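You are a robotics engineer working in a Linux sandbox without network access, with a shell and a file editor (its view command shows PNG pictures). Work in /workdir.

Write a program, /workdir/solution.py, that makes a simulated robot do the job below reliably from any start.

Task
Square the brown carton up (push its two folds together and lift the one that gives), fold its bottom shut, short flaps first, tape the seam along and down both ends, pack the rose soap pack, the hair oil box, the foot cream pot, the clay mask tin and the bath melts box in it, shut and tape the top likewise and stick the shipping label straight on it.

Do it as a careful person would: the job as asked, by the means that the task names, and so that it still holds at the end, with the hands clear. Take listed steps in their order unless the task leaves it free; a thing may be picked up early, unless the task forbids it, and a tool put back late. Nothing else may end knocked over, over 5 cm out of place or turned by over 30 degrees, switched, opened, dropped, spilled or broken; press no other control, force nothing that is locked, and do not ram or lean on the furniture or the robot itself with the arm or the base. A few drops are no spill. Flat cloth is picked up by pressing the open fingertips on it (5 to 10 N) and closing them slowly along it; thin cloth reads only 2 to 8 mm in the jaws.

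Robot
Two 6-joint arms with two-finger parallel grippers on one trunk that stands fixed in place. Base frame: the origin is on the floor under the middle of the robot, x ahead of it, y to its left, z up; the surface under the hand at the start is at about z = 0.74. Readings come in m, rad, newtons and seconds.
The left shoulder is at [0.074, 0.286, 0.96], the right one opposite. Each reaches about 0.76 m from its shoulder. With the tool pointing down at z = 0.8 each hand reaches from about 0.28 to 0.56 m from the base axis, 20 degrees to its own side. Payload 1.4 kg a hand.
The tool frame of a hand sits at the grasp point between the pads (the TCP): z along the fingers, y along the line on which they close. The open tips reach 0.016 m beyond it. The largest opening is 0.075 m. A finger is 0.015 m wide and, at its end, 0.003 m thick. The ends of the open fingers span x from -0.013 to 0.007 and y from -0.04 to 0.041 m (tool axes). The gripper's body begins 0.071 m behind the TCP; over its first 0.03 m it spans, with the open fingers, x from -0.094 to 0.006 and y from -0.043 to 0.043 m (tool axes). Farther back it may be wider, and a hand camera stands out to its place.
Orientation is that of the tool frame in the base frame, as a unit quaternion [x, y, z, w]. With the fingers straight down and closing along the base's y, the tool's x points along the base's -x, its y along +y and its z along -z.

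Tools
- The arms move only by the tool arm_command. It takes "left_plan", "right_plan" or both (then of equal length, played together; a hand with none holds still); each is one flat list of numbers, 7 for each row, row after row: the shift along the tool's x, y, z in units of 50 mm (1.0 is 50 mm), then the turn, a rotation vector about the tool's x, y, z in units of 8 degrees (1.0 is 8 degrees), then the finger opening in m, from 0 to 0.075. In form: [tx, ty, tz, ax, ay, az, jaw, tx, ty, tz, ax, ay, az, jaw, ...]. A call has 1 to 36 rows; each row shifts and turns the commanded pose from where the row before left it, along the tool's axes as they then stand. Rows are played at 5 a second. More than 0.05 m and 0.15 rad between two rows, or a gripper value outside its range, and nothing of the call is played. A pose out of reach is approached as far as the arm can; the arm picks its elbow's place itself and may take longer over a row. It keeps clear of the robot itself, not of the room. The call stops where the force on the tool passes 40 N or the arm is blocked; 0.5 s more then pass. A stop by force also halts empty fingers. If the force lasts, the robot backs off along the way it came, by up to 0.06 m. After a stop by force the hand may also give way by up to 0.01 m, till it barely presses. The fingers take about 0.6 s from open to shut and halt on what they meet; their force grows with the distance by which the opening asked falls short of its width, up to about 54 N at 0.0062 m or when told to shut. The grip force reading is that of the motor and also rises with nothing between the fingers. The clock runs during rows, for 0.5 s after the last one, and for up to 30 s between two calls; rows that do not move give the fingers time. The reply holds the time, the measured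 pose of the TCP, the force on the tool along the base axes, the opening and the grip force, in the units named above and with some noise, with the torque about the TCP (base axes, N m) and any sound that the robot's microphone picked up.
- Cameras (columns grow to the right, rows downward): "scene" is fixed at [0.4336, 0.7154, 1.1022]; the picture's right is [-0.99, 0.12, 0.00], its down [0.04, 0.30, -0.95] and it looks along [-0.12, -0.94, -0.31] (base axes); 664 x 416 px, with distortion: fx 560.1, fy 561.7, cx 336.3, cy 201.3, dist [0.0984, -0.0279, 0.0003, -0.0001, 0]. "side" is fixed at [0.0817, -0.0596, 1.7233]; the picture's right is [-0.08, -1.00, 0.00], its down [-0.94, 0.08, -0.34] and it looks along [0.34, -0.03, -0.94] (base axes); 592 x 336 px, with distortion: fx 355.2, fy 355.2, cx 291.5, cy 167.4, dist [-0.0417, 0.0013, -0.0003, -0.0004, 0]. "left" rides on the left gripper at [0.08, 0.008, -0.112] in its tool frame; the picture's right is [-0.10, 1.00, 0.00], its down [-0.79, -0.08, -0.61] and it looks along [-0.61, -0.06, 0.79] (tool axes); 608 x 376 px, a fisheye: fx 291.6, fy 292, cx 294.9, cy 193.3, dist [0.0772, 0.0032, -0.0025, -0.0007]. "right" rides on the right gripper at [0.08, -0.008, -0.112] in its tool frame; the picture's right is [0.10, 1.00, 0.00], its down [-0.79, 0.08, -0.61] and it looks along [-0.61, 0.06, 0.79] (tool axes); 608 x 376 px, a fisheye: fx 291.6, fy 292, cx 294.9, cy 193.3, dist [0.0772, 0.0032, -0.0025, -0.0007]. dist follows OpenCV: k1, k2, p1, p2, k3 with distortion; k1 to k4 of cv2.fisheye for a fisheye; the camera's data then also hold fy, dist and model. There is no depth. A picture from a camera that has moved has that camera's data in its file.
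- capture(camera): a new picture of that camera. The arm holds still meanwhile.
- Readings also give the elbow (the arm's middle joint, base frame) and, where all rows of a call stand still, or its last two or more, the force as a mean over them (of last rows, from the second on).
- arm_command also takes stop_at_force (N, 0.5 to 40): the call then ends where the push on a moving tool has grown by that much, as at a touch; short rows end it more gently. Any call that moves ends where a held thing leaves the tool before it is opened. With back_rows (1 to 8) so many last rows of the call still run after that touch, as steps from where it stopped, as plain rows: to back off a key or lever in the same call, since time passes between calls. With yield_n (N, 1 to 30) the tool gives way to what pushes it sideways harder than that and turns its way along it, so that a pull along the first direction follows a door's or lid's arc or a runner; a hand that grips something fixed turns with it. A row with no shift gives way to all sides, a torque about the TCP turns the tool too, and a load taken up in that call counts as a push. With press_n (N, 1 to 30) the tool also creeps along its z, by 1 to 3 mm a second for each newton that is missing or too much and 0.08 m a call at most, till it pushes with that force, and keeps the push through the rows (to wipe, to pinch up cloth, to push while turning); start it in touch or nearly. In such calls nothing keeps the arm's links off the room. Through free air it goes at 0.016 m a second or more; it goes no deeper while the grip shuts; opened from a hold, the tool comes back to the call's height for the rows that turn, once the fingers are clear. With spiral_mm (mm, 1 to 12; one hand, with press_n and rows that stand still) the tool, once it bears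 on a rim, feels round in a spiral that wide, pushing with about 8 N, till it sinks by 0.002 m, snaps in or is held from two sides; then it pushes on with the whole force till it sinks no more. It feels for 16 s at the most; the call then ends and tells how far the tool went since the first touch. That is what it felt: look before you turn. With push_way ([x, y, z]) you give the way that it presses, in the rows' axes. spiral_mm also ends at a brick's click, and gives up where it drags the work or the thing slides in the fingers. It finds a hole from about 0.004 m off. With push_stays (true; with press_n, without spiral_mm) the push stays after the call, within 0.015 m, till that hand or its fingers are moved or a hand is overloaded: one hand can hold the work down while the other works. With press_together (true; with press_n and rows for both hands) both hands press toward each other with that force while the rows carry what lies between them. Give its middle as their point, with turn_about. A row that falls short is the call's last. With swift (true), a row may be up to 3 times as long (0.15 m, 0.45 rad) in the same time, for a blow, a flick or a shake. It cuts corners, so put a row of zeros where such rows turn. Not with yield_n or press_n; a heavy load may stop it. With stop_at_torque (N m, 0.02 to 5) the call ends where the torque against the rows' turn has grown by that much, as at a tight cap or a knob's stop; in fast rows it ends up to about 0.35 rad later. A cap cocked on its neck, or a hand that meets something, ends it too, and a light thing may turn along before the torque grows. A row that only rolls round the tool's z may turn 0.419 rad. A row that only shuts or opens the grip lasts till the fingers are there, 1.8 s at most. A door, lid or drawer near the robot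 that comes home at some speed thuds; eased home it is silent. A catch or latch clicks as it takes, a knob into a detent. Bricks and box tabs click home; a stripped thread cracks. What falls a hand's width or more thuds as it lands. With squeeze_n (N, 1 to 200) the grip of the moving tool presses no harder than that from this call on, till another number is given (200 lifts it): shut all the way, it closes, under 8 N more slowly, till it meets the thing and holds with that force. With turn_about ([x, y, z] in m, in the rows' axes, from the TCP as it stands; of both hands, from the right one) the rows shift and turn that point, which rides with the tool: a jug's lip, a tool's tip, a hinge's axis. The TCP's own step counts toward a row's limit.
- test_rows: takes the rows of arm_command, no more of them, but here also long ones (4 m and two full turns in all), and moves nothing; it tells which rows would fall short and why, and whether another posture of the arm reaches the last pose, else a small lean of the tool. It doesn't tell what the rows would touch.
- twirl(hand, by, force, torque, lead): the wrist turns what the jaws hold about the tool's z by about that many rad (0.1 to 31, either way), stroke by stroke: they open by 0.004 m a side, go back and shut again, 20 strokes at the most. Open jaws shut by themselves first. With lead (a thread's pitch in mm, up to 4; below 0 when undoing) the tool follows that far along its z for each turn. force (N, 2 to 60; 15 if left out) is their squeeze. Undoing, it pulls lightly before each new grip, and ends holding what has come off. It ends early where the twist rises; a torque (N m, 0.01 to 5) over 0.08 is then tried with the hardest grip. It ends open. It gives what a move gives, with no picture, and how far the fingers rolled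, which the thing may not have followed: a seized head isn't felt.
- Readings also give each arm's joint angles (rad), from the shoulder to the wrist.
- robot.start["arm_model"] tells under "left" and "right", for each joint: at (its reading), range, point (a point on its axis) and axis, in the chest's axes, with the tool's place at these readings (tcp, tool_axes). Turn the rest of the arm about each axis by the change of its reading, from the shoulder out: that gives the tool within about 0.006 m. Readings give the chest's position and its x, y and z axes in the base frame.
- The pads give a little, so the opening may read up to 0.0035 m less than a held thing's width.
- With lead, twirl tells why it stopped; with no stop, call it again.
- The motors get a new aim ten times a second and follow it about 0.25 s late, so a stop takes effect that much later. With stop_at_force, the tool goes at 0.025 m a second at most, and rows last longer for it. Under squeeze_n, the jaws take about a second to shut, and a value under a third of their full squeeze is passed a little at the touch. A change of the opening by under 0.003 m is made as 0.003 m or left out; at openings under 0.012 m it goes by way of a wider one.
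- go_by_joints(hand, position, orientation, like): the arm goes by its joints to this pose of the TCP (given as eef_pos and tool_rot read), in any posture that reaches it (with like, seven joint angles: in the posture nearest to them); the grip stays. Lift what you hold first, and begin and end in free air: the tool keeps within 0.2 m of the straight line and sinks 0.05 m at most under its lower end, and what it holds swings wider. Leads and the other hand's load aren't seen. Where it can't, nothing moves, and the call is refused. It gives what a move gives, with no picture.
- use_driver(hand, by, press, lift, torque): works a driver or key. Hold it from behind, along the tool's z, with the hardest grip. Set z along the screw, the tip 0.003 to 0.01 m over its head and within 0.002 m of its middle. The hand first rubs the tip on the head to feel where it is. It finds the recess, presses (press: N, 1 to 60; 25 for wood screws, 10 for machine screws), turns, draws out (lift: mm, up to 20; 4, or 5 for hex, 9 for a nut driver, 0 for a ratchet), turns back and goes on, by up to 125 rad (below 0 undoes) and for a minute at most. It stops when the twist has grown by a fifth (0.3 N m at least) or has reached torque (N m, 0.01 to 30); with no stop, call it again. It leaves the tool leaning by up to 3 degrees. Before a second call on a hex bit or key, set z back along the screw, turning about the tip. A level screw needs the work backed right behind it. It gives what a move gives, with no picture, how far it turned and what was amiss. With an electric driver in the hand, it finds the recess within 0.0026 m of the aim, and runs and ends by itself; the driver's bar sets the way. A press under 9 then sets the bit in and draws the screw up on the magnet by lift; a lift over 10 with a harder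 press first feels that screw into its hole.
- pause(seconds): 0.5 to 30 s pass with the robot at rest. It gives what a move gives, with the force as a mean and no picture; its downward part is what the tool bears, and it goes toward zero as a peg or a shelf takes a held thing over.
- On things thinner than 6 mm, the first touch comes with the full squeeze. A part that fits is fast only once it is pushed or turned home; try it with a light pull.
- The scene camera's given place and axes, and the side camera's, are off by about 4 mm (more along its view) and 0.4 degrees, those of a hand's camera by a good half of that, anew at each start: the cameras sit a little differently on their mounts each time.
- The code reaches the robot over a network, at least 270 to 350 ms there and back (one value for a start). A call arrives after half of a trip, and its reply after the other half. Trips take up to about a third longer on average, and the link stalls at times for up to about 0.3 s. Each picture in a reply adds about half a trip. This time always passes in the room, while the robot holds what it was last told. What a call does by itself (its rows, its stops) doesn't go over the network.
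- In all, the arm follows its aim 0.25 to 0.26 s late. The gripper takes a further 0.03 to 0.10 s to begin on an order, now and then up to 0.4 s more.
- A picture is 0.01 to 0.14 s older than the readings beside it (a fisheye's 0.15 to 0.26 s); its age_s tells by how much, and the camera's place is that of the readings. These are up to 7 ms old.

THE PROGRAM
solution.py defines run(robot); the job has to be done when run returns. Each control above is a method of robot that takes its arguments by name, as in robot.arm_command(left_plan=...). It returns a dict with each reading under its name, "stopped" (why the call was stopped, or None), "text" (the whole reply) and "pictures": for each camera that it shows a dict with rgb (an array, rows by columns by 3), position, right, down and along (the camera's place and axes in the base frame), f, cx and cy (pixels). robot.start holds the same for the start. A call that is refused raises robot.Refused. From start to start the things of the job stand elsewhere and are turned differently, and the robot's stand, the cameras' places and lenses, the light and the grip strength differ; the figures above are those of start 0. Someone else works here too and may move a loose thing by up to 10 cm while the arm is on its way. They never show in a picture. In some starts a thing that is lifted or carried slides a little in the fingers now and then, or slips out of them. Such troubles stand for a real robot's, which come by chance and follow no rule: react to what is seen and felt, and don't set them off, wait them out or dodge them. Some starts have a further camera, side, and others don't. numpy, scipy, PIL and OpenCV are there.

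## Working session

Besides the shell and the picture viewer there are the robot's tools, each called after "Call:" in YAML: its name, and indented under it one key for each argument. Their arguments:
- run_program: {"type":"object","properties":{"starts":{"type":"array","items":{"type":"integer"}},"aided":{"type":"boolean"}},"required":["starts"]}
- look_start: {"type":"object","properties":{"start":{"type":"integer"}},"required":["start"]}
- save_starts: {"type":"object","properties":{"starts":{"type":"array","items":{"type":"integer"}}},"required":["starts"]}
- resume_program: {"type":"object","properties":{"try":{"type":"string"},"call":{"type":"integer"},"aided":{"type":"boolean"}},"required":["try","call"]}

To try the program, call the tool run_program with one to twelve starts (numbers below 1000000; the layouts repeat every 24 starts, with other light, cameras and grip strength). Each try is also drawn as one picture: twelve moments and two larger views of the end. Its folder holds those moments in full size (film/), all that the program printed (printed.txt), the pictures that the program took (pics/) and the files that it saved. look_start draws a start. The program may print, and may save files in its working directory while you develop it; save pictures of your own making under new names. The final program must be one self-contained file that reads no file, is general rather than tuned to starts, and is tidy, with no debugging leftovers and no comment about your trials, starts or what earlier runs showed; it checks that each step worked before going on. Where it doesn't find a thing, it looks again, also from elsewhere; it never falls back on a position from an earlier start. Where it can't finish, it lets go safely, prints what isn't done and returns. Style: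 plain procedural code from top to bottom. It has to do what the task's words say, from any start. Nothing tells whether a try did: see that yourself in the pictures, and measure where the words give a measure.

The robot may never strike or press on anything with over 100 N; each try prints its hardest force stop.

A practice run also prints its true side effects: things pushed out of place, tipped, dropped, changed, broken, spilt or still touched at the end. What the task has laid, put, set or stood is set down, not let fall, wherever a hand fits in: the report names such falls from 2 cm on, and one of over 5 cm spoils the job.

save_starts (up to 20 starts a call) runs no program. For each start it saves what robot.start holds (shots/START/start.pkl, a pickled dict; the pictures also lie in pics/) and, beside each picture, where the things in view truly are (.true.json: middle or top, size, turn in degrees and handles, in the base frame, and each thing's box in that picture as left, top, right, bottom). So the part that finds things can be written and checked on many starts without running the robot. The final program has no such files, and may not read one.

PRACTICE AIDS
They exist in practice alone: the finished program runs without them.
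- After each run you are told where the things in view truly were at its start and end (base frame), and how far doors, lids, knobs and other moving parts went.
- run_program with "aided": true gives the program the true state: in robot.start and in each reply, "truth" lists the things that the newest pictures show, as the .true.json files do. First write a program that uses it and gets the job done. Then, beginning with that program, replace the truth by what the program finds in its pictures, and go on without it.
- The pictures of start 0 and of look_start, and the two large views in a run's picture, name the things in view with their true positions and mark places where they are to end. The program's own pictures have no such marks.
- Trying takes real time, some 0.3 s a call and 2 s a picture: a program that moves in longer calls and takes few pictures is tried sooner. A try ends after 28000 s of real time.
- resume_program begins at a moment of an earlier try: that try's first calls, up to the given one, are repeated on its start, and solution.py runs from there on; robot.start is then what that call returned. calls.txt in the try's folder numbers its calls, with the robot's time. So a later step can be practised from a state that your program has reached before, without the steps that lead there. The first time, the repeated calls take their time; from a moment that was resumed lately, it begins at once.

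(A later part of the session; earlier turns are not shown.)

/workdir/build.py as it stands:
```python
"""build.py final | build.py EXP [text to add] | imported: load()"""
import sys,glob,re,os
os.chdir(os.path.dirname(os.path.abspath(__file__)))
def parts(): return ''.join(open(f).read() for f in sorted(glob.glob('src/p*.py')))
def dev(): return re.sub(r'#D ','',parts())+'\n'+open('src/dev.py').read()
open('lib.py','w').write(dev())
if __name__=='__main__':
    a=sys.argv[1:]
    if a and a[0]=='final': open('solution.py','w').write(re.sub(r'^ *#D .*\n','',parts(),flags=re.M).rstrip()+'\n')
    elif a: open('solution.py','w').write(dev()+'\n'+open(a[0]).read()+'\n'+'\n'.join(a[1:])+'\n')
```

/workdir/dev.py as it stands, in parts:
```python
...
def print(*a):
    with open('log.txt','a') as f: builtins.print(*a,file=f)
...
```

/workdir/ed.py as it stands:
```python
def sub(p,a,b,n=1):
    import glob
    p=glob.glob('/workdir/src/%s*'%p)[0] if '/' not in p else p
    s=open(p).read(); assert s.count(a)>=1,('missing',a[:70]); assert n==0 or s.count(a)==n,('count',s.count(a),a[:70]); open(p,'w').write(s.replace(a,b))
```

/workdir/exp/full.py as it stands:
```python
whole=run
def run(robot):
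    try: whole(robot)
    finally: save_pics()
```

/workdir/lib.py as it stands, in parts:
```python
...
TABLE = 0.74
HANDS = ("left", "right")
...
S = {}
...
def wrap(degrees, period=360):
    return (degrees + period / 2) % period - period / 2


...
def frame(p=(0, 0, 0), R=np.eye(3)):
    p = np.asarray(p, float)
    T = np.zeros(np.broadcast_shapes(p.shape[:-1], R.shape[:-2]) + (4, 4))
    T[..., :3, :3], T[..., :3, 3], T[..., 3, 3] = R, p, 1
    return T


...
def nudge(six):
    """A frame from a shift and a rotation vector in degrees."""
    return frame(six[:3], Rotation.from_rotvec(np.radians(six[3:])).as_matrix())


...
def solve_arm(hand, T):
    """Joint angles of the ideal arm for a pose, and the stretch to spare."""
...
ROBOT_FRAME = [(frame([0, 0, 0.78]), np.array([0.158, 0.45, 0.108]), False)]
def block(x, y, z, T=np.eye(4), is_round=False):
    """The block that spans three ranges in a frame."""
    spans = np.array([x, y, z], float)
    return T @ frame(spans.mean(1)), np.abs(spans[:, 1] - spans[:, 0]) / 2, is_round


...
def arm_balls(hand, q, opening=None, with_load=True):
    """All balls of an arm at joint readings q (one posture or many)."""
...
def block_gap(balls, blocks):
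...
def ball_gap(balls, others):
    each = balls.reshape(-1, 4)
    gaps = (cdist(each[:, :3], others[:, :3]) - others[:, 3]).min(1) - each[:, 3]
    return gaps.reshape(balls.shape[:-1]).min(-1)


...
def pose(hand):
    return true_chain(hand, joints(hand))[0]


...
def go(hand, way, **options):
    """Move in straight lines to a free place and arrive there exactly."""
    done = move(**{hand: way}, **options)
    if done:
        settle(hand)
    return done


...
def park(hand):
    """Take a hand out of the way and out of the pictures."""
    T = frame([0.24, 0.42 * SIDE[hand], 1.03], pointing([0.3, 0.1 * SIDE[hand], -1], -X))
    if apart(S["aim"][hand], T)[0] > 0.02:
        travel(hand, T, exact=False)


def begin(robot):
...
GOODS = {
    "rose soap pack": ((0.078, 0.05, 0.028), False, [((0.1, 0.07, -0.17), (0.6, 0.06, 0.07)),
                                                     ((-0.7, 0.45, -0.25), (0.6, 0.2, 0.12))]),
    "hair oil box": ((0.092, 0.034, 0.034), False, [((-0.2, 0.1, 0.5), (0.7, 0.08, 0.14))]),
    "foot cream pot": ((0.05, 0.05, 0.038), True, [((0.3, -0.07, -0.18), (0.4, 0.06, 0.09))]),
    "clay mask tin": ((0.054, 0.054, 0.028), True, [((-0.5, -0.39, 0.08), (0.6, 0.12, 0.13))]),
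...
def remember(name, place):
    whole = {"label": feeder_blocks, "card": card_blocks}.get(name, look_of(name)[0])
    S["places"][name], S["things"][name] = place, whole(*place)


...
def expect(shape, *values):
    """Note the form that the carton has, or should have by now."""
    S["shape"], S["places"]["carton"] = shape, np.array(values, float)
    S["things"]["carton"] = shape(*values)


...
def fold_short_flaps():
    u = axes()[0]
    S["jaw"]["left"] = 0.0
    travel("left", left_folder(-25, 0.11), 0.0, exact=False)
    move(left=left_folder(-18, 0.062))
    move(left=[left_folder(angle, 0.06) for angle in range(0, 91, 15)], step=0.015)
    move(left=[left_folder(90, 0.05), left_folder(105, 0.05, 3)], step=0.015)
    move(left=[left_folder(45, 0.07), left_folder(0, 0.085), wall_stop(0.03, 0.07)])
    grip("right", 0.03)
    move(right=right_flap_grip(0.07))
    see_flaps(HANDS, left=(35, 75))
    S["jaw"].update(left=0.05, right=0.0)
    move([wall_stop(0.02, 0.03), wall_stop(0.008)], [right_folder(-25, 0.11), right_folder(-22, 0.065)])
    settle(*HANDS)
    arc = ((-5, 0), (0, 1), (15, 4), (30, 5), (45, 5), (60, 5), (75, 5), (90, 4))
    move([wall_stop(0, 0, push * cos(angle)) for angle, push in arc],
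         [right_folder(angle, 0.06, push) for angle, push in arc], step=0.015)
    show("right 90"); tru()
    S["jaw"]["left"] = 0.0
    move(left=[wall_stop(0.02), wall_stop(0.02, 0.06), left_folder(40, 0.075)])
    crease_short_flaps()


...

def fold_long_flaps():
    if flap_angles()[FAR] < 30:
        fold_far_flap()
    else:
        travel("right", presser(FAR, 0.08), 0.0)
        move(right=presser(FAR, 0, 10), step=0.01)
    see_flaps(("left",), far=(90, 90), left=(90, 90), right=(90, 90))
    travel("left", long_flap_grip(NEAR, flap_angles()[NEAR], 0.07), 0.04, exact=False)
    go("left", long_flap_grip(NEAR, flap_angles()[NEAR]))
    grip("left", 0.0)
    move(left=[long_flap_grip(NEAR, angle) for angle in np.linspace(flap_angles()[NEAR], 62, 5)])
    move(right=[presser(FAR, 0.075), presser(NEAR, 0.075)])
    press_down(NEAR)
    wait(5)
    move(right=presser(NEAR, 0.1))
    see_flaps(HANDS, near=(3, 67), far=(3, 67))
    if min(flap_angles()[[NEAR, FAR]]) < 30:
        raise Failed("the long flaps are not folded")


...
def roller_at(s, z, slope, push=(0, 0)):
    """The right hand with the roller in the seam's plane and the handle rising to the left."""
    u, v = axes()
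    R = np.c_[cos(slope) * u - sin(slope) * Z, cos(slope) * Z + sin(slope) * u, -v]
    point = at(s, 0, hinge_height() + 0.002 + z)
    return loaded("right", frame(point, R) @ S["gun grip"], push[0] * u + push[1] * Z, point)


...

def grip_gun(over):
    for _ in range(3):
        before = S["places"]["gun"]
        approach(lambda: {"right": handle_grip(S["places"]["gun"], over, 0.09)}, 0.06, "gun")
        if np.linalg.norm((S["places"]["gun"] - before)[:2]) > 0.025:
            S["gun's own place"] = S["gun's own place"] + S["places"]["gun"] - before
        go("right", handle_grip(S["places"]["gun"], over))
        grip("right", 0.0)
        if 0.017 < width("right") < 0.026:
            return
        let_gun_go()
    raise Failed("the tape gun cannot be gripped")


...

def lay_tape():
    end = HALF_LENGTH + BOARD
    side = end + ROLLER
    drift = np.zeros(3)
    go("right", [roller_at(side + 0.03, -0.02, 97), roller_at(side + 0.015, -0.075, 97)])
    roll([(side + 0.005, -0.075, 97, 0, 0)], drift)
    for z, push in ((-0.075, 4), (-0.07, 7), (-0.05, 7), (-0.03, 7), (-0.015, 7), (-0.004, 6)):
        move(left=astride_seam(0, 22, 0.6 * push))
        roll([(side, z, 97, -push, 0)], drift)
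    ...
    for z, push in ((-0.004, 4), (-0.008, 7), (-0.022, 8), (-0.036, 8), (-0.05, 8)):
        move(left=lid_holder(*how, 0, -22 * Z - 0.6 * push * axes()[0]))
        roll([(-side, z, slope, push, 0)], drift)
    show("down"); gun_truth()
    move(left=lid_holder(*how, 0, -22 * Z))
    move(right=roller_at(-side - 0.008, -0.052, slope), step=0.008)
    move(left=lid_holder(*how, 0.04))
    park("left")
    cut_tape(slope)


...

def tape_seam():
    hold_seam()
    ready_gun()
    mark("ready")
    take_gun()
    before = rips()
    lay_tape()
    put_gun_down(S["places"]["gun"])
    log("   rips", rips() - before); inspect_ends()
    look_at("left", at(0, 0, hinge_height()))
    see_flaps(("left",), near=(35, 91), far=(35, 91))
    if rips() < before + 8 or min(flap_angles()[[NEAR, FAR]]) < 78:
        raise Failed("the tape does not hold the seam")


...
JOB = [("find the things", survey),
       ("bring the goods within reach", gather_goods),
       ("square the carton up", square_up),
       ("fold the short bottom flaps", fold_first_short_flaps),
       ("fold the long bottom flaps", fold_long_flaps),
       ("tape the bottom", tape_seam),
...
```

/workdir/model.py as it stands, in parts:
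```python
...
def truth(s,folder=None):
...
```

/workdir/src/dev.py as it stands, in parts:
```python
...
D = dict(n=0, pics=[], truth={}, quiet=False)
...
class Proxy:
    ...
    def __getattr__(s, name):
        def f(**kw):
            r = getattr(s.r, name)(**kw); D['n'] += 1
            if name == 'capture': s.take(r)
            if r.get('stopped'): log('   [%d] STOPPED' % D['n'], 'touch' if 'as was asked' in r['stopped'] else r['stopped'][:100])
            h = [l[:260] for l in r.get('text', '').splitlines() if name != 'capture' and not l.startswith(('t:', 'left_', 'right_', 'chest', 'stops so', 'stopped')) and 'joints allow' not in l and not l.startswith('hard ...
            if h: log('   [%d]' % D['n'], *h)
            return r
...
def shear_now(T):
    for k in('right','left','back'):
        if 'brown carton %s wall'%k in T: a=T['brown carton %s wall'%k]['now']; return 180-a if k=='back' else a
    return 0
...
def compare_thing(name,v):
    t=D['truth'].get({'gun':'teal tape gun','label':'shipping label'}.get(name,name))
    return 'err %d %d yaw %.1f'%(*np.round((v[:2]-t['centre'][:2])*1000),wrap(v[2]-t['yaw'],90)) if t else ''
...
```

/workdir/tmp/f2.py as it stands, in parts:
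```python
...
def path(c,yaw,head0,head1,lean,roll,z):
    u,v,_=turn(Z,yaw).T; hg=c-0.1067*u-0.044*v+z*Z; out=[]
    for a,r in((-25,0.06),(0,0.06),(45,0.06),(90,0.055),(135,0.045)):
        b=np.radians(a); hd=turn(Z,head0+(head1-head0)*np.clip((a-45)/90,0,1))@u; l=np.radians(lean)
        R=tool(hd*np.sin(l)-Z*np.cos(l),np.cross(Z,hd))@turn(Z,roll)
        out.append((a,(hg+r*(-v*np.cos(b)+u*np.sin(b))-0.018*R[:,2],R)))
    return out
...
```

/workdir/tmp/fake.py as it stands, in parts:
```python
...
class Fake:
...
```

```bash
cd /workdir; python3 - <<'E'
from ed import sub
sub('p2_','np.array([0.158, 0.45, 0.108])','np.array([0.158, 0.45, 0.103])')
E
cat tmp/fake.py; cat src/p9f_pack.py src/p9g_label.py
```

```text
import numpy as np, pickle
from scipy.spatial.transform import Rotation
class Fake:
    class Refused(Exception): pass
    def __init__(s,n):
        s.start=pickle.load(open('/workdir/shots/%d/start.pkl'%n,'rb')); s.r=dict(s.start); s.r.update(stopped=None,text=''); s.rows=0
    def arm_command(s,**kw):
        s.r=dict(s.r)
        for h in('left','right'):
            if h+'_plan' in kw:
                p=np.array(s.r[h+'_eef_pos']); R=Rotation.from_quat(s.r[h+'_tool_rot']); P=np.reshape(kw[h+'_plan'],(-1,7))
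                for row in P:
                    assert np.linalg.norm(row[:3])<=1 and np.linalg.norm(row[3:6])*8<=8.59,row
                    p=p+R.apply(row[:3]*0.05); R=R*Rotation.from_rotvec(row[3:6]*8,degrees=True)
                s.r[h+'_eef_pos']=p; s.r[h+'_tool_rot']=R.as_quat(); s.r[h+'_width']=row[6]
        s.r['t']+=len(P)*0.2+0.9; return s.r
    def pause(s,seconds): return s.r
    def capture(s,camera): return s.start
# ---------------------------------------------------------------------- packing

SLOTS = {"rose soap pack": (0.053, 0.031), "hair oil box": (-0.046, 0.038),
         "foot cream pot": (-0.065, -0.03), "clay mask tin": (-0.004, -0.028),
         "bath melts box": (0.061, -0.033)}
FLOOR = TABLE + 0.009


def spreader(k, angle, reach=0.055):
    """Shut fingers on the inner face of a short flap."""
    hand, R = ("left", from_left(24)) if k == LEFT else ("right", from_near(8))
    middle, inward = hinge(k)
    normal = cos(angle) * inward - sin(angle) * Z
    point = middle + reach * (sin(angle) * inward + cos(angle) * Z) + 0.003 * normal
    return reaching(hand, point, R, (0.007 * (k == LEFT), 0), -4 * (angle < 0) * normal)


def near_flap_grip(angle, reach=0.055):
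    u, v = axes()
    along = cos(angle) * Z + sin(angle) * v
    return frame(hinge(NEAR)[0] + 0.04 * u + reach * along, pointing(-along, -u))


def spread_long_flaps():
    """With the far flap in the left hand, bend both long flaps outward."""
    def bend(*parts):
        move([turned(held, hinge(FAR)[0], axes()[0], -40 * part) for part in parts],
             [near_flap_grip(-16 * part) for part in parts], step=0.012)

    held = turned(S["aim"]["left"], hinge(FAR)[0], axes()[0], -flap_angles()[FAR])
    travel("right", near_flap_grip(flap_angles()[NEAR], 0.12), 0.05, exact=False)
    go("right", near_flap_grip(flap_angles()[NEAR]))
    grip("right", 0.0)
    bend(0.33, 0.67, 1)
    #D show("long spread"); tru()
    wait(5)
    bend(0.55)
    grip("right", 0.03)
    move(right=near_flap_grip(-9, 0.13))
    let_flap_go()
    see_flaps(HANDS, near=(-16, 0), far=(-30, -6))


def spread_short_flaps():
    """Bend the short flaps outward, to make room for a hand in the carton."""
    approach(lambda: {"left": spreader(LEFT, 8, 0.12), "right": spreader(RIGHT, 8, 0.12)}, 0.0)
    move(spreader(LEFT, 15), spreader(RIGHT, 15))
    settle(*HANDS)
    move(*[[spreader(k, angle) for angle in range(0, -65, -16)] for k in (LEFT, RIGHT)], step=0.012)
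    #D show("spread"); tru()
    wait(5)
    move(*[[spreader(k, -45), spreader(k, -15, 0.07), spreader(k, -10, 0.13)] for k in (LEFT, RIGHT)])
    see_flaps(HANDS, left=(-62, -14), right=(-62, -14))


def hold_of(name, spin, lean, short=0.0):
    """The hand on a good, in the good's frame: turned about it, leaning, and short of its middle."""
    height = GOODS[name][0][2]
    low = max(0.3 * height, 0.008 + 0.008 * abs(sin(lean)))
    tip = np.array([(0.62 * height - low) * np.tan(np.radians(lean)) - short, 0, low])
    return flat(0, 0, spin) @ tip_at(tip, pointing(sin(lean) * X - cos(lean) * Z, -X))


def spins_of(name):
    (length, _, _), is_round, _ = GOODS[name]
    return range(0, 360, 20 if is_round else 90 if length < 0.06 else 180)


def span_of(name, hold):
    """How wide a good is between the jaws."""
    (length, across, _), is_round, _ = GOODS[name]
    return length if is_round else np.abs(hold[:2, 1]) @ [length, across]


def good_balls(name, hold):
    (length, across, height), is_round, _ = GOODS[name]
    x, y = (length - height) / 2, (across - height) / 2
    middles = ring(0, 0, height / 2, x, y, 6) if is_round else grid([-x, 0, x], [-y, y], [height / 2])
    return put(inverse(hold), np.c_[middles, np.full(6, height / 2)])


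def hover(T, rise=0.06):
    return shifted(T, rise * Z - 0.3 * rise * T[..., :3, 2])


def taking_ease(hand, name, places, holds, opening=None):
    """How comfortably a hand takes a good from each place (x, y, yaw) with each hold."""
    poses = flat(*np.transpose(places), TABLE)[:, None] @ np.array(holds)
    poses = np.stack([poses, hover(poses)], -3)
    q, room = joints_for(hand, poses)
    score = 0.2 * room.min(-1)
    some = score > -0.01
    if some.any():
        opening = min(OPEN, GOODS[name][0][1] + 0.02) if opening is None else opening
        gaps = clearance(hand, q[some], opening, (name, "table", "arm")).min(-1)
        cameras = apply(poses[some][:, 0], [0.085, 0, -0.119])[:, 2] - 0.022 - TABLE
        score[some] = np.min([score[some], gaps, cameras], 0)
    return score


def in_slot(name, lean, rise=0.0):
    """The right hand with a good in the carton, leaning toward the nearer end and the nearer side."""
    s, t = SLOTS[name]
    T = flat(*at(s, t, 0)[:2], S["places"]["carton"][2], FLOOR + 0.005 + rise)
    T = T @ frame(R=turn(X, 12 * np.sign(t)) @ turn(Z, 180 * (s < 0))) @ hold_of(name, 0, lean)
    return T if rise < 0.15 else reaching("right", apply(T, 0.016 * Z), T[:3, :3])


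def slot_leans(name):
    """The least and the greatest lean with which the right hand fits in."""
    leans = np.arange(-12, 41, 4)
    poses = [[in_slot(name, lean, rise) for rise in (0.008, 0.04, 0.08, 0.11)] for lean in leans]
    score = ease("right", poses, GOODS[name][0][1] + 0.004, ("arm", "table", *GOODS)).min(1)
    return leans[score > min(0.004, score.max() - 0.002)][[0, -1]]


def holds_for(name, leans, spins=None):
    return [hold_of(name, spin, lean) for lean in leans for spin in spins or spins_of(name)]


def any_holds(name):
    """All holds on a good, the better ones first."""
    holds = holds_for(name, (15, 0, 30, 40, 47))
    if GOODS[name][1]:
        return holds
    return [hold_of(name, spin + skew, lean, short) for short in (0, 0.21 * GOODS[name][0][0])
            for skew in (0, 12, -12) for lean in (15, 0, 30, 40, 47) for spin in spins_of(name)]


def best_ease(hand, name, holds):
    return taking_ease(hand, name, [S["places"][name]], holds).max()


def free_spots(name, hands, leans, margin):
    """Free places for a good, and how comfortably some hand could take it from there."""
    spots = grid(np.arange(S["edge"] + 0.06, 0.6, 0.025), np.arange(-0.3, 0.23, 0.025))
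    balls = np.c_[spots, np.full((len(spots), 2), [TABLE + 0.03, np.hypot(*GOODS[name][0][:2]) / 2])]
    spots = spots[(block_gap(balls[:, None], all_but(name)) > 0.012)
                  & (block_gap(balls[:, None], S["things"]["carton"]) > margin)]
    places = np.array([(*spot, yaw) for spot in spots for yaw in range(0, 360, 30)]).reshape(-1, 3)
    holds = holds_for(name, leans, [0])
    rating = np.max([taking_ease(hand, name, places, holds).max(1) for hand in hands], 0)
    rating = rating.reshape(len(spots), *((12, 1) if GOODS[name][1] else (2, 6)))
    return places, np.broadcast_to(rating.max(1, keepdims=True), rating.shape).ravel()


def plan_shift(name, places, rating, holds, opening=None):
    """How comfortably a good can be brought to one of some rated places, and how: hand, hold, place."""
    rating = np.minimum(rating, 0.02) - 0.005 * np.hypot(*(places - S["places"][name])[:, :2].T)
    best = (-1.0, None)
    for hand in HANDS:
        taking = taking_ease(hand, name, [S["places"][name]], holds, opening)[0].clip(max=0.018)
        taking -= 0.004 * np.arange(len(holds)) / len(holds)
        for k in np.argsort(-taking)[:10]:
            some = rating > best[0] + 0.001
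            if taking[k] > best[0] + 0.001 and some.any():
                score = taking_ease(hand, name, places[some], [holds[k]], opening)[:, 0]
                score = np.minimum(score, rating[some])
                if min(score.max(), taking[k]) > best[0]:
                    best = min(score.max(), taking[k]), (hand, holds[k], places[some][score.argmax()])
    return best


def plan_drag(name):
    """As plan_shift, for a fingertip that draws a good over the table to where it can be gripped."""
    here, top = S["places"][name], GOODS[name][0][2]
    ways = np.vstack([ring(0, 0, 0, far, far, 16) for far in (0.035, 0.06, 0.09)])
    ways = ways[here[0] + ways[:, 0] > S["edge"] + 0.05]
    passing = flat(*(here + np.linspace(0.4, 1, 4)[:, None, None] * ways).T, TABLE)
    places = here + ways[block_gap(put(passing, good_balls(name, np.eye(4))), all_but(name)).min(1) > 0.004]
    if not len(places):
        return -1.0, None
    rating = np.max([taking_ease(hand, name, places, any_holds(name)).max(1) for hand in HANDS], 0)
    holds = [flat(0, 0, spin) @ tip_at((top + 0.005) * Z, pointing(sin(lean) * X - cos(lean) * Z, -X) @ turn(Z, roll))
             for roll in (0, 60, -60) for lean in (25, 45, 58) for spin in range(0, 360, 20)]
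    return plan_shift(name, places, rating, holds, 0.0)


def plan_bringing(name, spots):
    """A shift of a good to one of some spots or, if that is too tight, a drag: ease, step and how."""
    score, how = plan_shift(name, *spots, any_holds(name))
    if score < 0:
        dragged, way = plan_drag(name)
        if dragged > score + 0.002:
            return dragged, drag_good, way
    return score, shift_good, how


def plan_gathering(name):
    """The step that a good needs now, if it would be hard to reach beside the open carton."""
    things, place = dict(S["things"]), S["places"]["carton"]
    S["lower"] = (90, 90, 90, 90)
    future = standing(*work_place(0.42, 0.08), 90, -8, -40, -22, -40)
    S["things"] = {key: things[key] for key in things if key not in GOODS} | {"carton": future}
    spots = None
    if max(best_ease(hand, name, any_holds(name)) for hand in HANDS) < 0.008:
        S["things"] = things | {"carton": future + flat_carton(*place[:3])}
        spots = free_spots(name, HANDS, (15, 35), 0.045)
    S["things"], S["lower"] = things, (0, 0, 0, 0)
    return plan_bringing(name, spots) if spots else (0.0, None, None)


def packing_holds(name):
    least, most = slot_leans(name)
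    return holds_for(name, (*np.linspace(least, most, 3)[[1, 0, 2]], most + 6, least - 6))


def plan_packing(name):
    """How comfortably a good can be taken for packing, and the step that it needs first."""
    best = best_ease("right", name, packing_holds(name)), None, None
    if best[0] < 0.008:
        other = plan_bringing(name, free_spots(name, ["right"], slot_leans(name), 0.03))
        if other[0] > best[0] + 0.002:
            return other
    return best


def take_good(hand, name, holds):
    """Pick a good up with the best of some holds, and tell which."""
    chosen = []

    def hovers():
        score = np.minimum(taking_ease(hand, name, [S["places"][name]], holds)[0], 0.012)
        chosen[:] = [holds[np.argmax(score - 0.004 * np.arange(len(holds)) / len(holds))]]
        return {hand: hover(flat(*S["places"][name], TABLE) @ chosen[0], 0.07)}

    for _ in range(3):
        approach(hovers, OPEN, name)
        hovers()
        hold = chosen[0]
        T = flat(*S["places"][name], TABLE) @ hold
        S["jaw"][hand] = min(OPEN, span_of(name, hold) + 0.024)
        go(hand, hover(T, 0.04))
        go(hand, T, step=0.015)
        grip(hand, 0.0, 25)
        if min(abs(width(hand) + 0.001 - size) for size in GOODS[name][0]) < 0.006:
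            del S["things"][name]
            S["load"] = name, hand, hold
            carry(hand, good_balls(name, hold), 0.8)
            move(**{hand: hover(T, 0.07)})
            return hold
        grip(hand, OPEN)
        move(**{hand: hover(T, 0.07)})
    raise Failed("the %s cannot be gripped" % name)


def set_down(hand, T, wider):
    """Lower what is held till it stands, near a pose, and open the fingers by some more."""
    go(hand, shifted(T, 0.012 * Z), step=0.015)
    for _ in range(2):
        if pose(hand)[2, 3] > T[2, 3] + 0.003:
            feel(hand, (T[2, 3] - 0.008 - pose(hand)[2, 3]) * Z, 8)
    #D log("   off", np.round(1000 * (pose(hand) - T)[:3, 3]))
    S["load"] = None
    carry(hand)
    grip(hand, min(OPEN, width(hand) + wider))


def lay_good(name, hand, hold, place):
    T = flat(*place, TABLE) @ hold
    travel(hand, hover(T, 0.06), exact=False)
    set_down(hand, T, 0.02)
    remember(name, place + [0, 0, 0 if GOODS[name][1] else wrap(heading(hold @ frame(R=turn(Z, 90))), 90)])
    move(**{hand: hover(T, 0.07)})


def shift_good(name, hand, hold, place):
    park(OTHER[hand])
    take_good(hand, name, [hold])
    lay_good(name, hand, hold, place)


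def drag_good(name, hand, hold, place):
    way = place - S["places"][name]
    hold = shifted(hold, turn(Z, -place[2]) @ unit(way) * -0.22 * GOODS[name][0][1])
    park(OTHER[hand])
    approach(lambda: {hand: hover(flat(*S["places"][name], TABLE) @ hold)}, 0.0, name)
    T = flat(*S["places"][name], TABLE) @ hold
    go(hand, shifted(T, 0.006 * Z))
    tip = apply(T, 0.016 * Z)
    move(**{hand: [loaded(hand, T, -8 * Z, tip),
                   loaded(hand, shifted(T, way), 3 * unit(way) - 8 * Z, tip + way)]}, step=0.008)
    #D show("dragged")
    move(**{hand: [shifted(T, way + 0.01 * Z), hover(shifted(T, way))]})
    remember(name, S["places"][name] + way)
    see_thing(name, hand)


def gather_goods():
    """Bring the goods that the standing carton would cut off to better places."""
    for name in sorted(GOODS, key=lambda name: -S["places"][name][0]):
        for _ in range(3):
            score, step, how = plan_gathering(name)
            #D step and log("gather", name, "%.3f" % score, step.__name__, how and (how[0], how[2]))
            if not how or score < 0:
                break
            step(name, *how)


def open_for_packing():
    if S["shape"] is lying:
        stand_up(*work_place(0.42, 0.08))
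    else:
        travel("left", long_flap_grip(FAR, flap_angles()[FAR], 0.07), 0.04, exact=False)
        go("left", long_flap_grip(FAR, flap_angles()[FAR]))
        grip("left", 0.0)
    spread_long_flaps()
    spread_short_flaps()


def fell_in(name):
    """Whether a good that was lost over the open carton is gone from the table."""
    s, t, _ = apply(inverse(flat(*S["places"]["carton"][:3])), S["places"][name] * [1, 1, 0])
    if abs(s) > HALF_LENGTH + 0.04 or abs(t) > HALF_WIDTH + 0.02:
        return False
    try:
        see_thing(name)
    except Failed:
        del S["things"][name]
    return name not in S["things"]


def pack_good(name):
    if name not in S["things"] or fell_in(name):
        return
    for _ in range(4):
        score, step, how = plan_packing(name)
        #D log("pack", name, slot_leans(name), "%.3f" % score, how and (step.__name__, how[0], how[2]))
        if score < -0.006:
            raise Failed("the %s is out of reach" % name)
        if not how:
            break
        step(name, *how)
    park("left")
    hold = take_good("right", name, packing_holds(name))
    lean = -np.degrees(np.arcsin(hold[2, 0]))
    lean = np.clip(lean, *slot_leans(name))
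    travel("right", in_slot(name, lean, 0.19), exact=False)
    see_carton("right")
    go("right", in_slot(name, lean, 0.18))
    go("right", [in_slot(name, lean, rise) for rise in (0.11, 0.055)])
    T = in_slot(name, lean)
    if width("right") < 0.02:
        raise Slipped("the %s has left the fingers" % name)
    set_down("right", T, 0.008)
    move(right=[shifted(T, -0.035 * T[:3, 2]), *[in_slot(name, lean, rise) for rise in (0.07, 0.11, 0.18)]])
    #D tru("right"); log("     good", good_truth(name))


# -------------------------------------------------------------------- labelling

def label_grip(T, lean, side, back=0.0, rise=0.0):
    """The left fingers on the near end of a label that lies in the frame T."""
    z = sin(lean) * X - cos(lean) * Z
    return T @ tip_at([-0.044 - back, 0, rise], pointing(z, side * Y))


def on_feeder():
    return flat(*S["places"]["label"], TABLE + 0.075)


def on_lid():
    return flat(*at(0, -0.035, 0)[:2], S["places"]["carton"][2], TABLE + hinge_height() + 0.003)


def label_shows(hand, T):
    """Whether a hand's camera sees the label lying in a frame."""
    pic = snap(hand)
    points = apply(T, grid(np.linspace(-0.02, 0.05, 8), np.linspace(-0.03, 0.03, 7), [0]))
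    score = colour_scores([pic], [likeness(pic, PAPER)], points[None])[0]
    #D log("   label shows %.2f" % score)
    return score > 0.15


def take_label():
    how = []

    def taking(side, lean):
        return [label_grip(on_feeder(), lean, side, *more) for more in ((0.05, 0), (0, 0), (-0.02, 0.08))]

    def hovers():
        how[:] = choose("left", taking, grid([1, -1], [65, 75, 55, 45]), 0.04, ("label",))[0][::-1]
        return {"left": label_grip(on_feeder(), *how, 0.06, 0.04)}

    park("right")
    approach(hovers, 0.04, "label")
    go("left", label_grip(on_feeder(), *how, 0.045))
    go("left", label_grip(on_feeder(), *how), step=0.012)
    grip("left", 0.0)
    #D show("pinch")
    move(left=label_grip(on_feeder(), *how, -0.04, 0.12), step=0.008)
    if label_shows("left", on_feeder()):
        raise Failed("the label has not come off its feeder")
    return how[1]


def on_label(along, across, rise, push=0):
    """The shut right fingers over the label."""
    return reaching("right", apply(on_lid(), [along, across, rise]), from_near(12), push=-push * Z)


def lay_label(side):
    def lowering(angle, rise=0.0):
        return label_grip(on_lid(), 58, side, 0.103 * (cos(angle) - 1), 0.1 * sin(angle) + rise)

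    carry("left", rod((0, 0, 0.03), (0, 0, 0.09), 0.045))
    travel("left", lowering(45, 0.05), exact=False)
    carry("left")
    see_carton("left")
    go("left", lowering(45, 0.015))
    move(left=[lowering(angle) for angle in (42, 30, 18, 5)], step=0.008)
    #D show("lowered"); tru(); label_truth()
    travel("right", on_label(0.04, 0, 0.04), 0.0)
    for along in (0.04, 0.02, 0):
        move(right=[on_label(along, 0, 0.008), on_label(along, 0, 0.001, 6)], step=0.006)
        if along:
            move(right=on_label(along, 0, 0.008), step=0.006)
    grip("left", 0.014)
    move(left=[shifted(lowering(5), 0.004 * Z - 0.03 * axes()[0]), astride_seam(0.03, s=-0.1)], step=0.008)
    S["jaw"]["left"] = 0.05
    move(left=[astride_seam(0.01, s=-0.093), astride_seam(0, 20, s=-0.093)], step=0.008)
    for across, end in grid([0, 0.024, -0.024], [-0.054, 0.054]):
        move(right=[on_label(0, across, 0.008), on_label(0, across, 0, 8),
                    on_label(end, across, 0, 8), on_label(end, across, 0.008)], step=0.008)
    move(astride_seam(0.05, s=-0.1), on_label(0.04, 0, 0.1))
    #D tru(); label_truth(); snaps(*HANDS)


def stick_label():
    if "label side" not in S or width("left") > 0.004:
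        S["label side"] = take_label()
    lay_label(S["label side"])
    see_carton(*HANDS)
    if not label_shows("right", on_lid()):
        raise Failed("the label is not on the lid")
```

```bash
cd /workdir; cat > dry.py <<'E'
"""dry.py [layouts]: the whole job with an ideal robot and no vision; prints the tight spots"""
import sys; sys.path.insert(0,'/workdir')
from off import *
import traceback, multiprocessing as mp
KNOWN={0:(.553,-.526,19),3:(.557,-.452,16),17:(.488,-.661,9),20:(.634,-.525,1),22:(.682,-.607,20)}
OFF={0:(.196,-.66),17:(.144,-.76),20:(.292,-.61),22:(.292,-.76),23:(.292,-.76)}
W={}
def where():
    f=sys._getframe(2); names=[]
    while f: names.append(f.f_code.co_name); f=f.f_back
    names=[n for n in names if n not in('f','play','move','go','slide','settle','feel','travel','grip','both','bend','roll','approach','park','<listcomp>','arm_command')]
    return names[0]
class Ideal(Fake):
    def arm_command(s,**kw):
        plans={h:np.reshape(kw[h+'_plan'],(-1,7)) for h in HANDS if h+'_plan' in kw}; n=len(next(iter(plans.values()))); fn=where(); Q={}
        for h in HANDS:
            T=frame(s.r[h+'_eef_pos'],Rotation.from_quat(s.r[h+'_tool_rot']).as_matrix()); Ts=[]
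            for k in range(n):
                if h in plans: T=T@nudge(np.r_[plans[h][k,:3]*0.05,plans[h][k,3:6]*8])
                Ts.append(T)
            Q[h]=solve_arm(h,np.array(Ts))
        B={h:arm_balls(h,Q[h][0],with_load=False) for h in HANDS}
        def put_(kind,v,limit):
            if v<limit: W[fn,kind]=min(W.get((fn,kind),9),v)
        put_('arms',min(ball_gap(B['left'][k],B['right'][k]) for k in range(n)),0.025)
        for h in plans:
            put_(h[0]+'spare',Q[h][1].min(),0.011); put_(h[0]+'frame',block_gap(B[h],ROBOT_FRAME).min(),0.0); put_(h[0]+'room',block_gap(B[h],S['room']).min(),0.0)
            L=arm_balls(h,Q[h][0]); put_(h[0]+'table',(L[...,2]-L[...,3]).min()-TABLE,-0.03)
            for name,bl in S['things'].items():
                if name!='carton' and not (name=='gun' and 'gun' in fn) and not (name in GOODS and fn.endswith('_good') and np.linalg.norm(S['places'][name][:2]-pose(h)[:2,3])<0.13 and name==W.get('good')) and not(name=='label' and 'label' in fn): put_(h[0]+':'+name.split()[-2 if name in GOODS else 0],block_gap(L,bl).min(),0.002)
        r=Fake.arm_command(s,**kw); r['text']=''
        for h in HANDS: r[h+'_force']=[0,0,20]
        if fn=='grip_gun' and S['jaw']['right']==0: r['right_width']=0.0217
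        elif fn=='take_good':
            for h in plans:
                if S['jaw'][h]==0: r[h+'_width']=GOODS[W['good']][0][1]
        elif S['load'] and S['jaw'][S['load'][1]]==0: r[S['load'][1]+'_width']=0.0217 if S['load'][0]=='gun' else GOODS[S['load'][0]][0][1]
        if fn=='lay_tape': r['text']='heard: rip'
        if fn=='cut_tape' and S['aim']['right'][2,3]>0 and W.setdefault('cuts',0)%3==2: r['text']='heard: snap'
        if fn=='cut_tape': W['cuts']+=1
        return r
def one(n):
    W.clear(); W['n']=n; D['stdout']=0; D['quiet']=1; D['n']=0
    T=model.truth(n); c=T['brown carton']; x,y=c['centre'][:2]
    cl=T.get('purple face cloth'); edge,side=OFF.get(n) or ((cl['centre'][0]-0.108,cl['centre'][1]-1.045) if cl else (round((x-0.025)/0.05)*0.05+0.025-0.18,round((y+0.005)/0.05)*0.05-0.51))
    def survey_():
        S['edge']=edge; S['room']=[block((-0.5,1.2),(-1.2,side-0.015),(0,1.05))]
        for k in GOODS: remember(k,np.r_[T[k]['centre'][:2],T[k]['yaw']])
        l=T['shipping label']; remember('label',np.r_[l['centre'][:2],wrap(l['yaw']+(90 if l['size'][0]<l['size'][1] else 0),180)])
        remember('gun',np.array(KNOWN.get(n,(edge+0.36,side+0.108,11)))); remember('card',np.array([max(edge+0.45,T['bath melts box']['centre'][0]+0.07),y-0.03,0])); S['lower']=(0,)*4; expect(flat_carton,x,y,c['yaw'])
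        for h in HANDS: park(h)
    def see_carton_(*hands,scan=()):
        v=S['places']['carton'].copy(); fn=where()
        if scan and scan[0][0]==3: v[3]=18 if v[3]<30 else 90
        for k,ch in scan:
            if k>3 and len(ch)>3: v[k]={'crease_short_flaps':68,'fold_long_flaps':50,'tape_seam':90}.get(sys._getframe(2).f_code.co_name,v[k])
        expect(S['shape'],*v); return False
    def see_thing_(name,*hands): W['good']=name; return False
    def fell(name): W['good']=name; return False
    shows=iter([False,True]*3)
    nothing=lambda *a,**k: None
    lib.__dict__.update(see_carton=see_carton_,see_thing=see_thing_,see_gun_in_hand=lambda:True,label_shows=lambda *a:next(shows),snap=nothing,snaps=nothing,tru=lambda *a:{},mark=nothing,gun_truth=nothing,inspect_ends=nothing,good_truth=nothing,label_truth=nothing,fell_in=fell)
    if hasattr(lib,'DRY'): lib.DRY()
    begin(Ideal(n)); out=''
    try:
        survey_()
        for k,(words,step,*what) in enumerate(JOB[1:]): step(*what)
    except Failed as e: out='FAILED at %s: %s [%s]'%(words,e,' '.join(f.name for f in traceback.extract_tb(e.__traceback__)[1:]))
    except Exception: out=traceback.format_exc()[-700:]
    by={}
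    for key,v in W.items():
        if isinstance(key,tuple): by.setdefault(key[0],[]).append('%s%d'%(key[1],round(v*1000)))
    return '%d t=%d %s | '%(n,S['reading']['t'],out)+'; '.join('%s %s'%(k,' '.join(v)) for k,v in by.items())
if __name__=='__main__':
    with mp.Pool(2) as p:
        for line in p.imap(one,[int(a) for a in sys.argv[1:]] or range(24)): print(line,flush=True)
E
python3 build.py; time OMP_NUM_THREADS=1 python3 dry.py 0 3 6 13
```

```text
0 t=950  | crack_open l:cream-5; lean_over l:cream-2; stand_up lframe-7; crease_short_flaps arms13; fold_spread_flaps arms7; fold_long_flaps lframe-7; lay_tape rframe-1; cut_tape rframe-22; lay_label arms24
3 t=965  | lean_over r:gun1; crease_short_flaps arms16; take_good rspare8; pack_good rspare10; fold_spread_flaps arms10; lay_tape arms23; cut_tape rframe-16; lay_label arms25
6 t=984  | crease_short_flaps arms17; grip_gun rspare8; let_gun_go rroom-3; take_good rspare8; pack_good rspare10; fold_spread_flaps arms14; lay_tape lspare11; lay_label arms24
13 t=1003  | crack_open l:cream1; lean_over l:cream-1; stand_up lframe-11 arms20; crease_short_flaps arms14; take_good rspare3; fold_spread_flaps arms8; lay_tape l:label-20; cut_tape rframe-5; lay_label arms24
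real	0m41.456s
user	1m12.405s
sys	0m0.459s
```

```bash
cd /workdir; python3 - <<'E'
from ed import sub
sub('p9d','''    for steep in range(slope, 91, 10):
        go("right", roller_at(-side - 0.008, -0.068, steep), step=0.008)''','''    for steep, z in ((45, -0.055), (55, -0.062), (65, -0.066), (75, -0.066), (85, -0.066)):
        go("right", roller_at(-side - 0.008, z, steep), step=0.008)''')
sub('p9d','''[roller_at(-side - 0.04, -0.06, steep), roller_at(-side - 0.05, 0.03, steep)]''','''[roller_at(-side - 0.025, -0.05, steep), roller_at(-side - 0.03, 0.03, steep)]''')
E
python3 build.py; OMP_NUM_THREADS=1 python3 dry.py 0 21; (OMP_NUM_THREADS=1 nice python3 dry.py > tmp/dry.txt 2>&1 &) ; python3 build.py exp/full.py
```

```text
0 t=949  | crack_open l:cream-5; lean_over l:cream-2; stand_up lframe-7; crease_short_flaps arms13; fold_spread_flaps arms7; fold_long_flaps lframe-7; lay_tape rframe-1; lay_label arms24
21 t=960  | crack_open l:mask0; crease_short_flaps arms17; let_gun_go rroom-3; take_good rspare8; fold_spread_flaps arms13; lay_tape rframe-1; lay_label arms25
```

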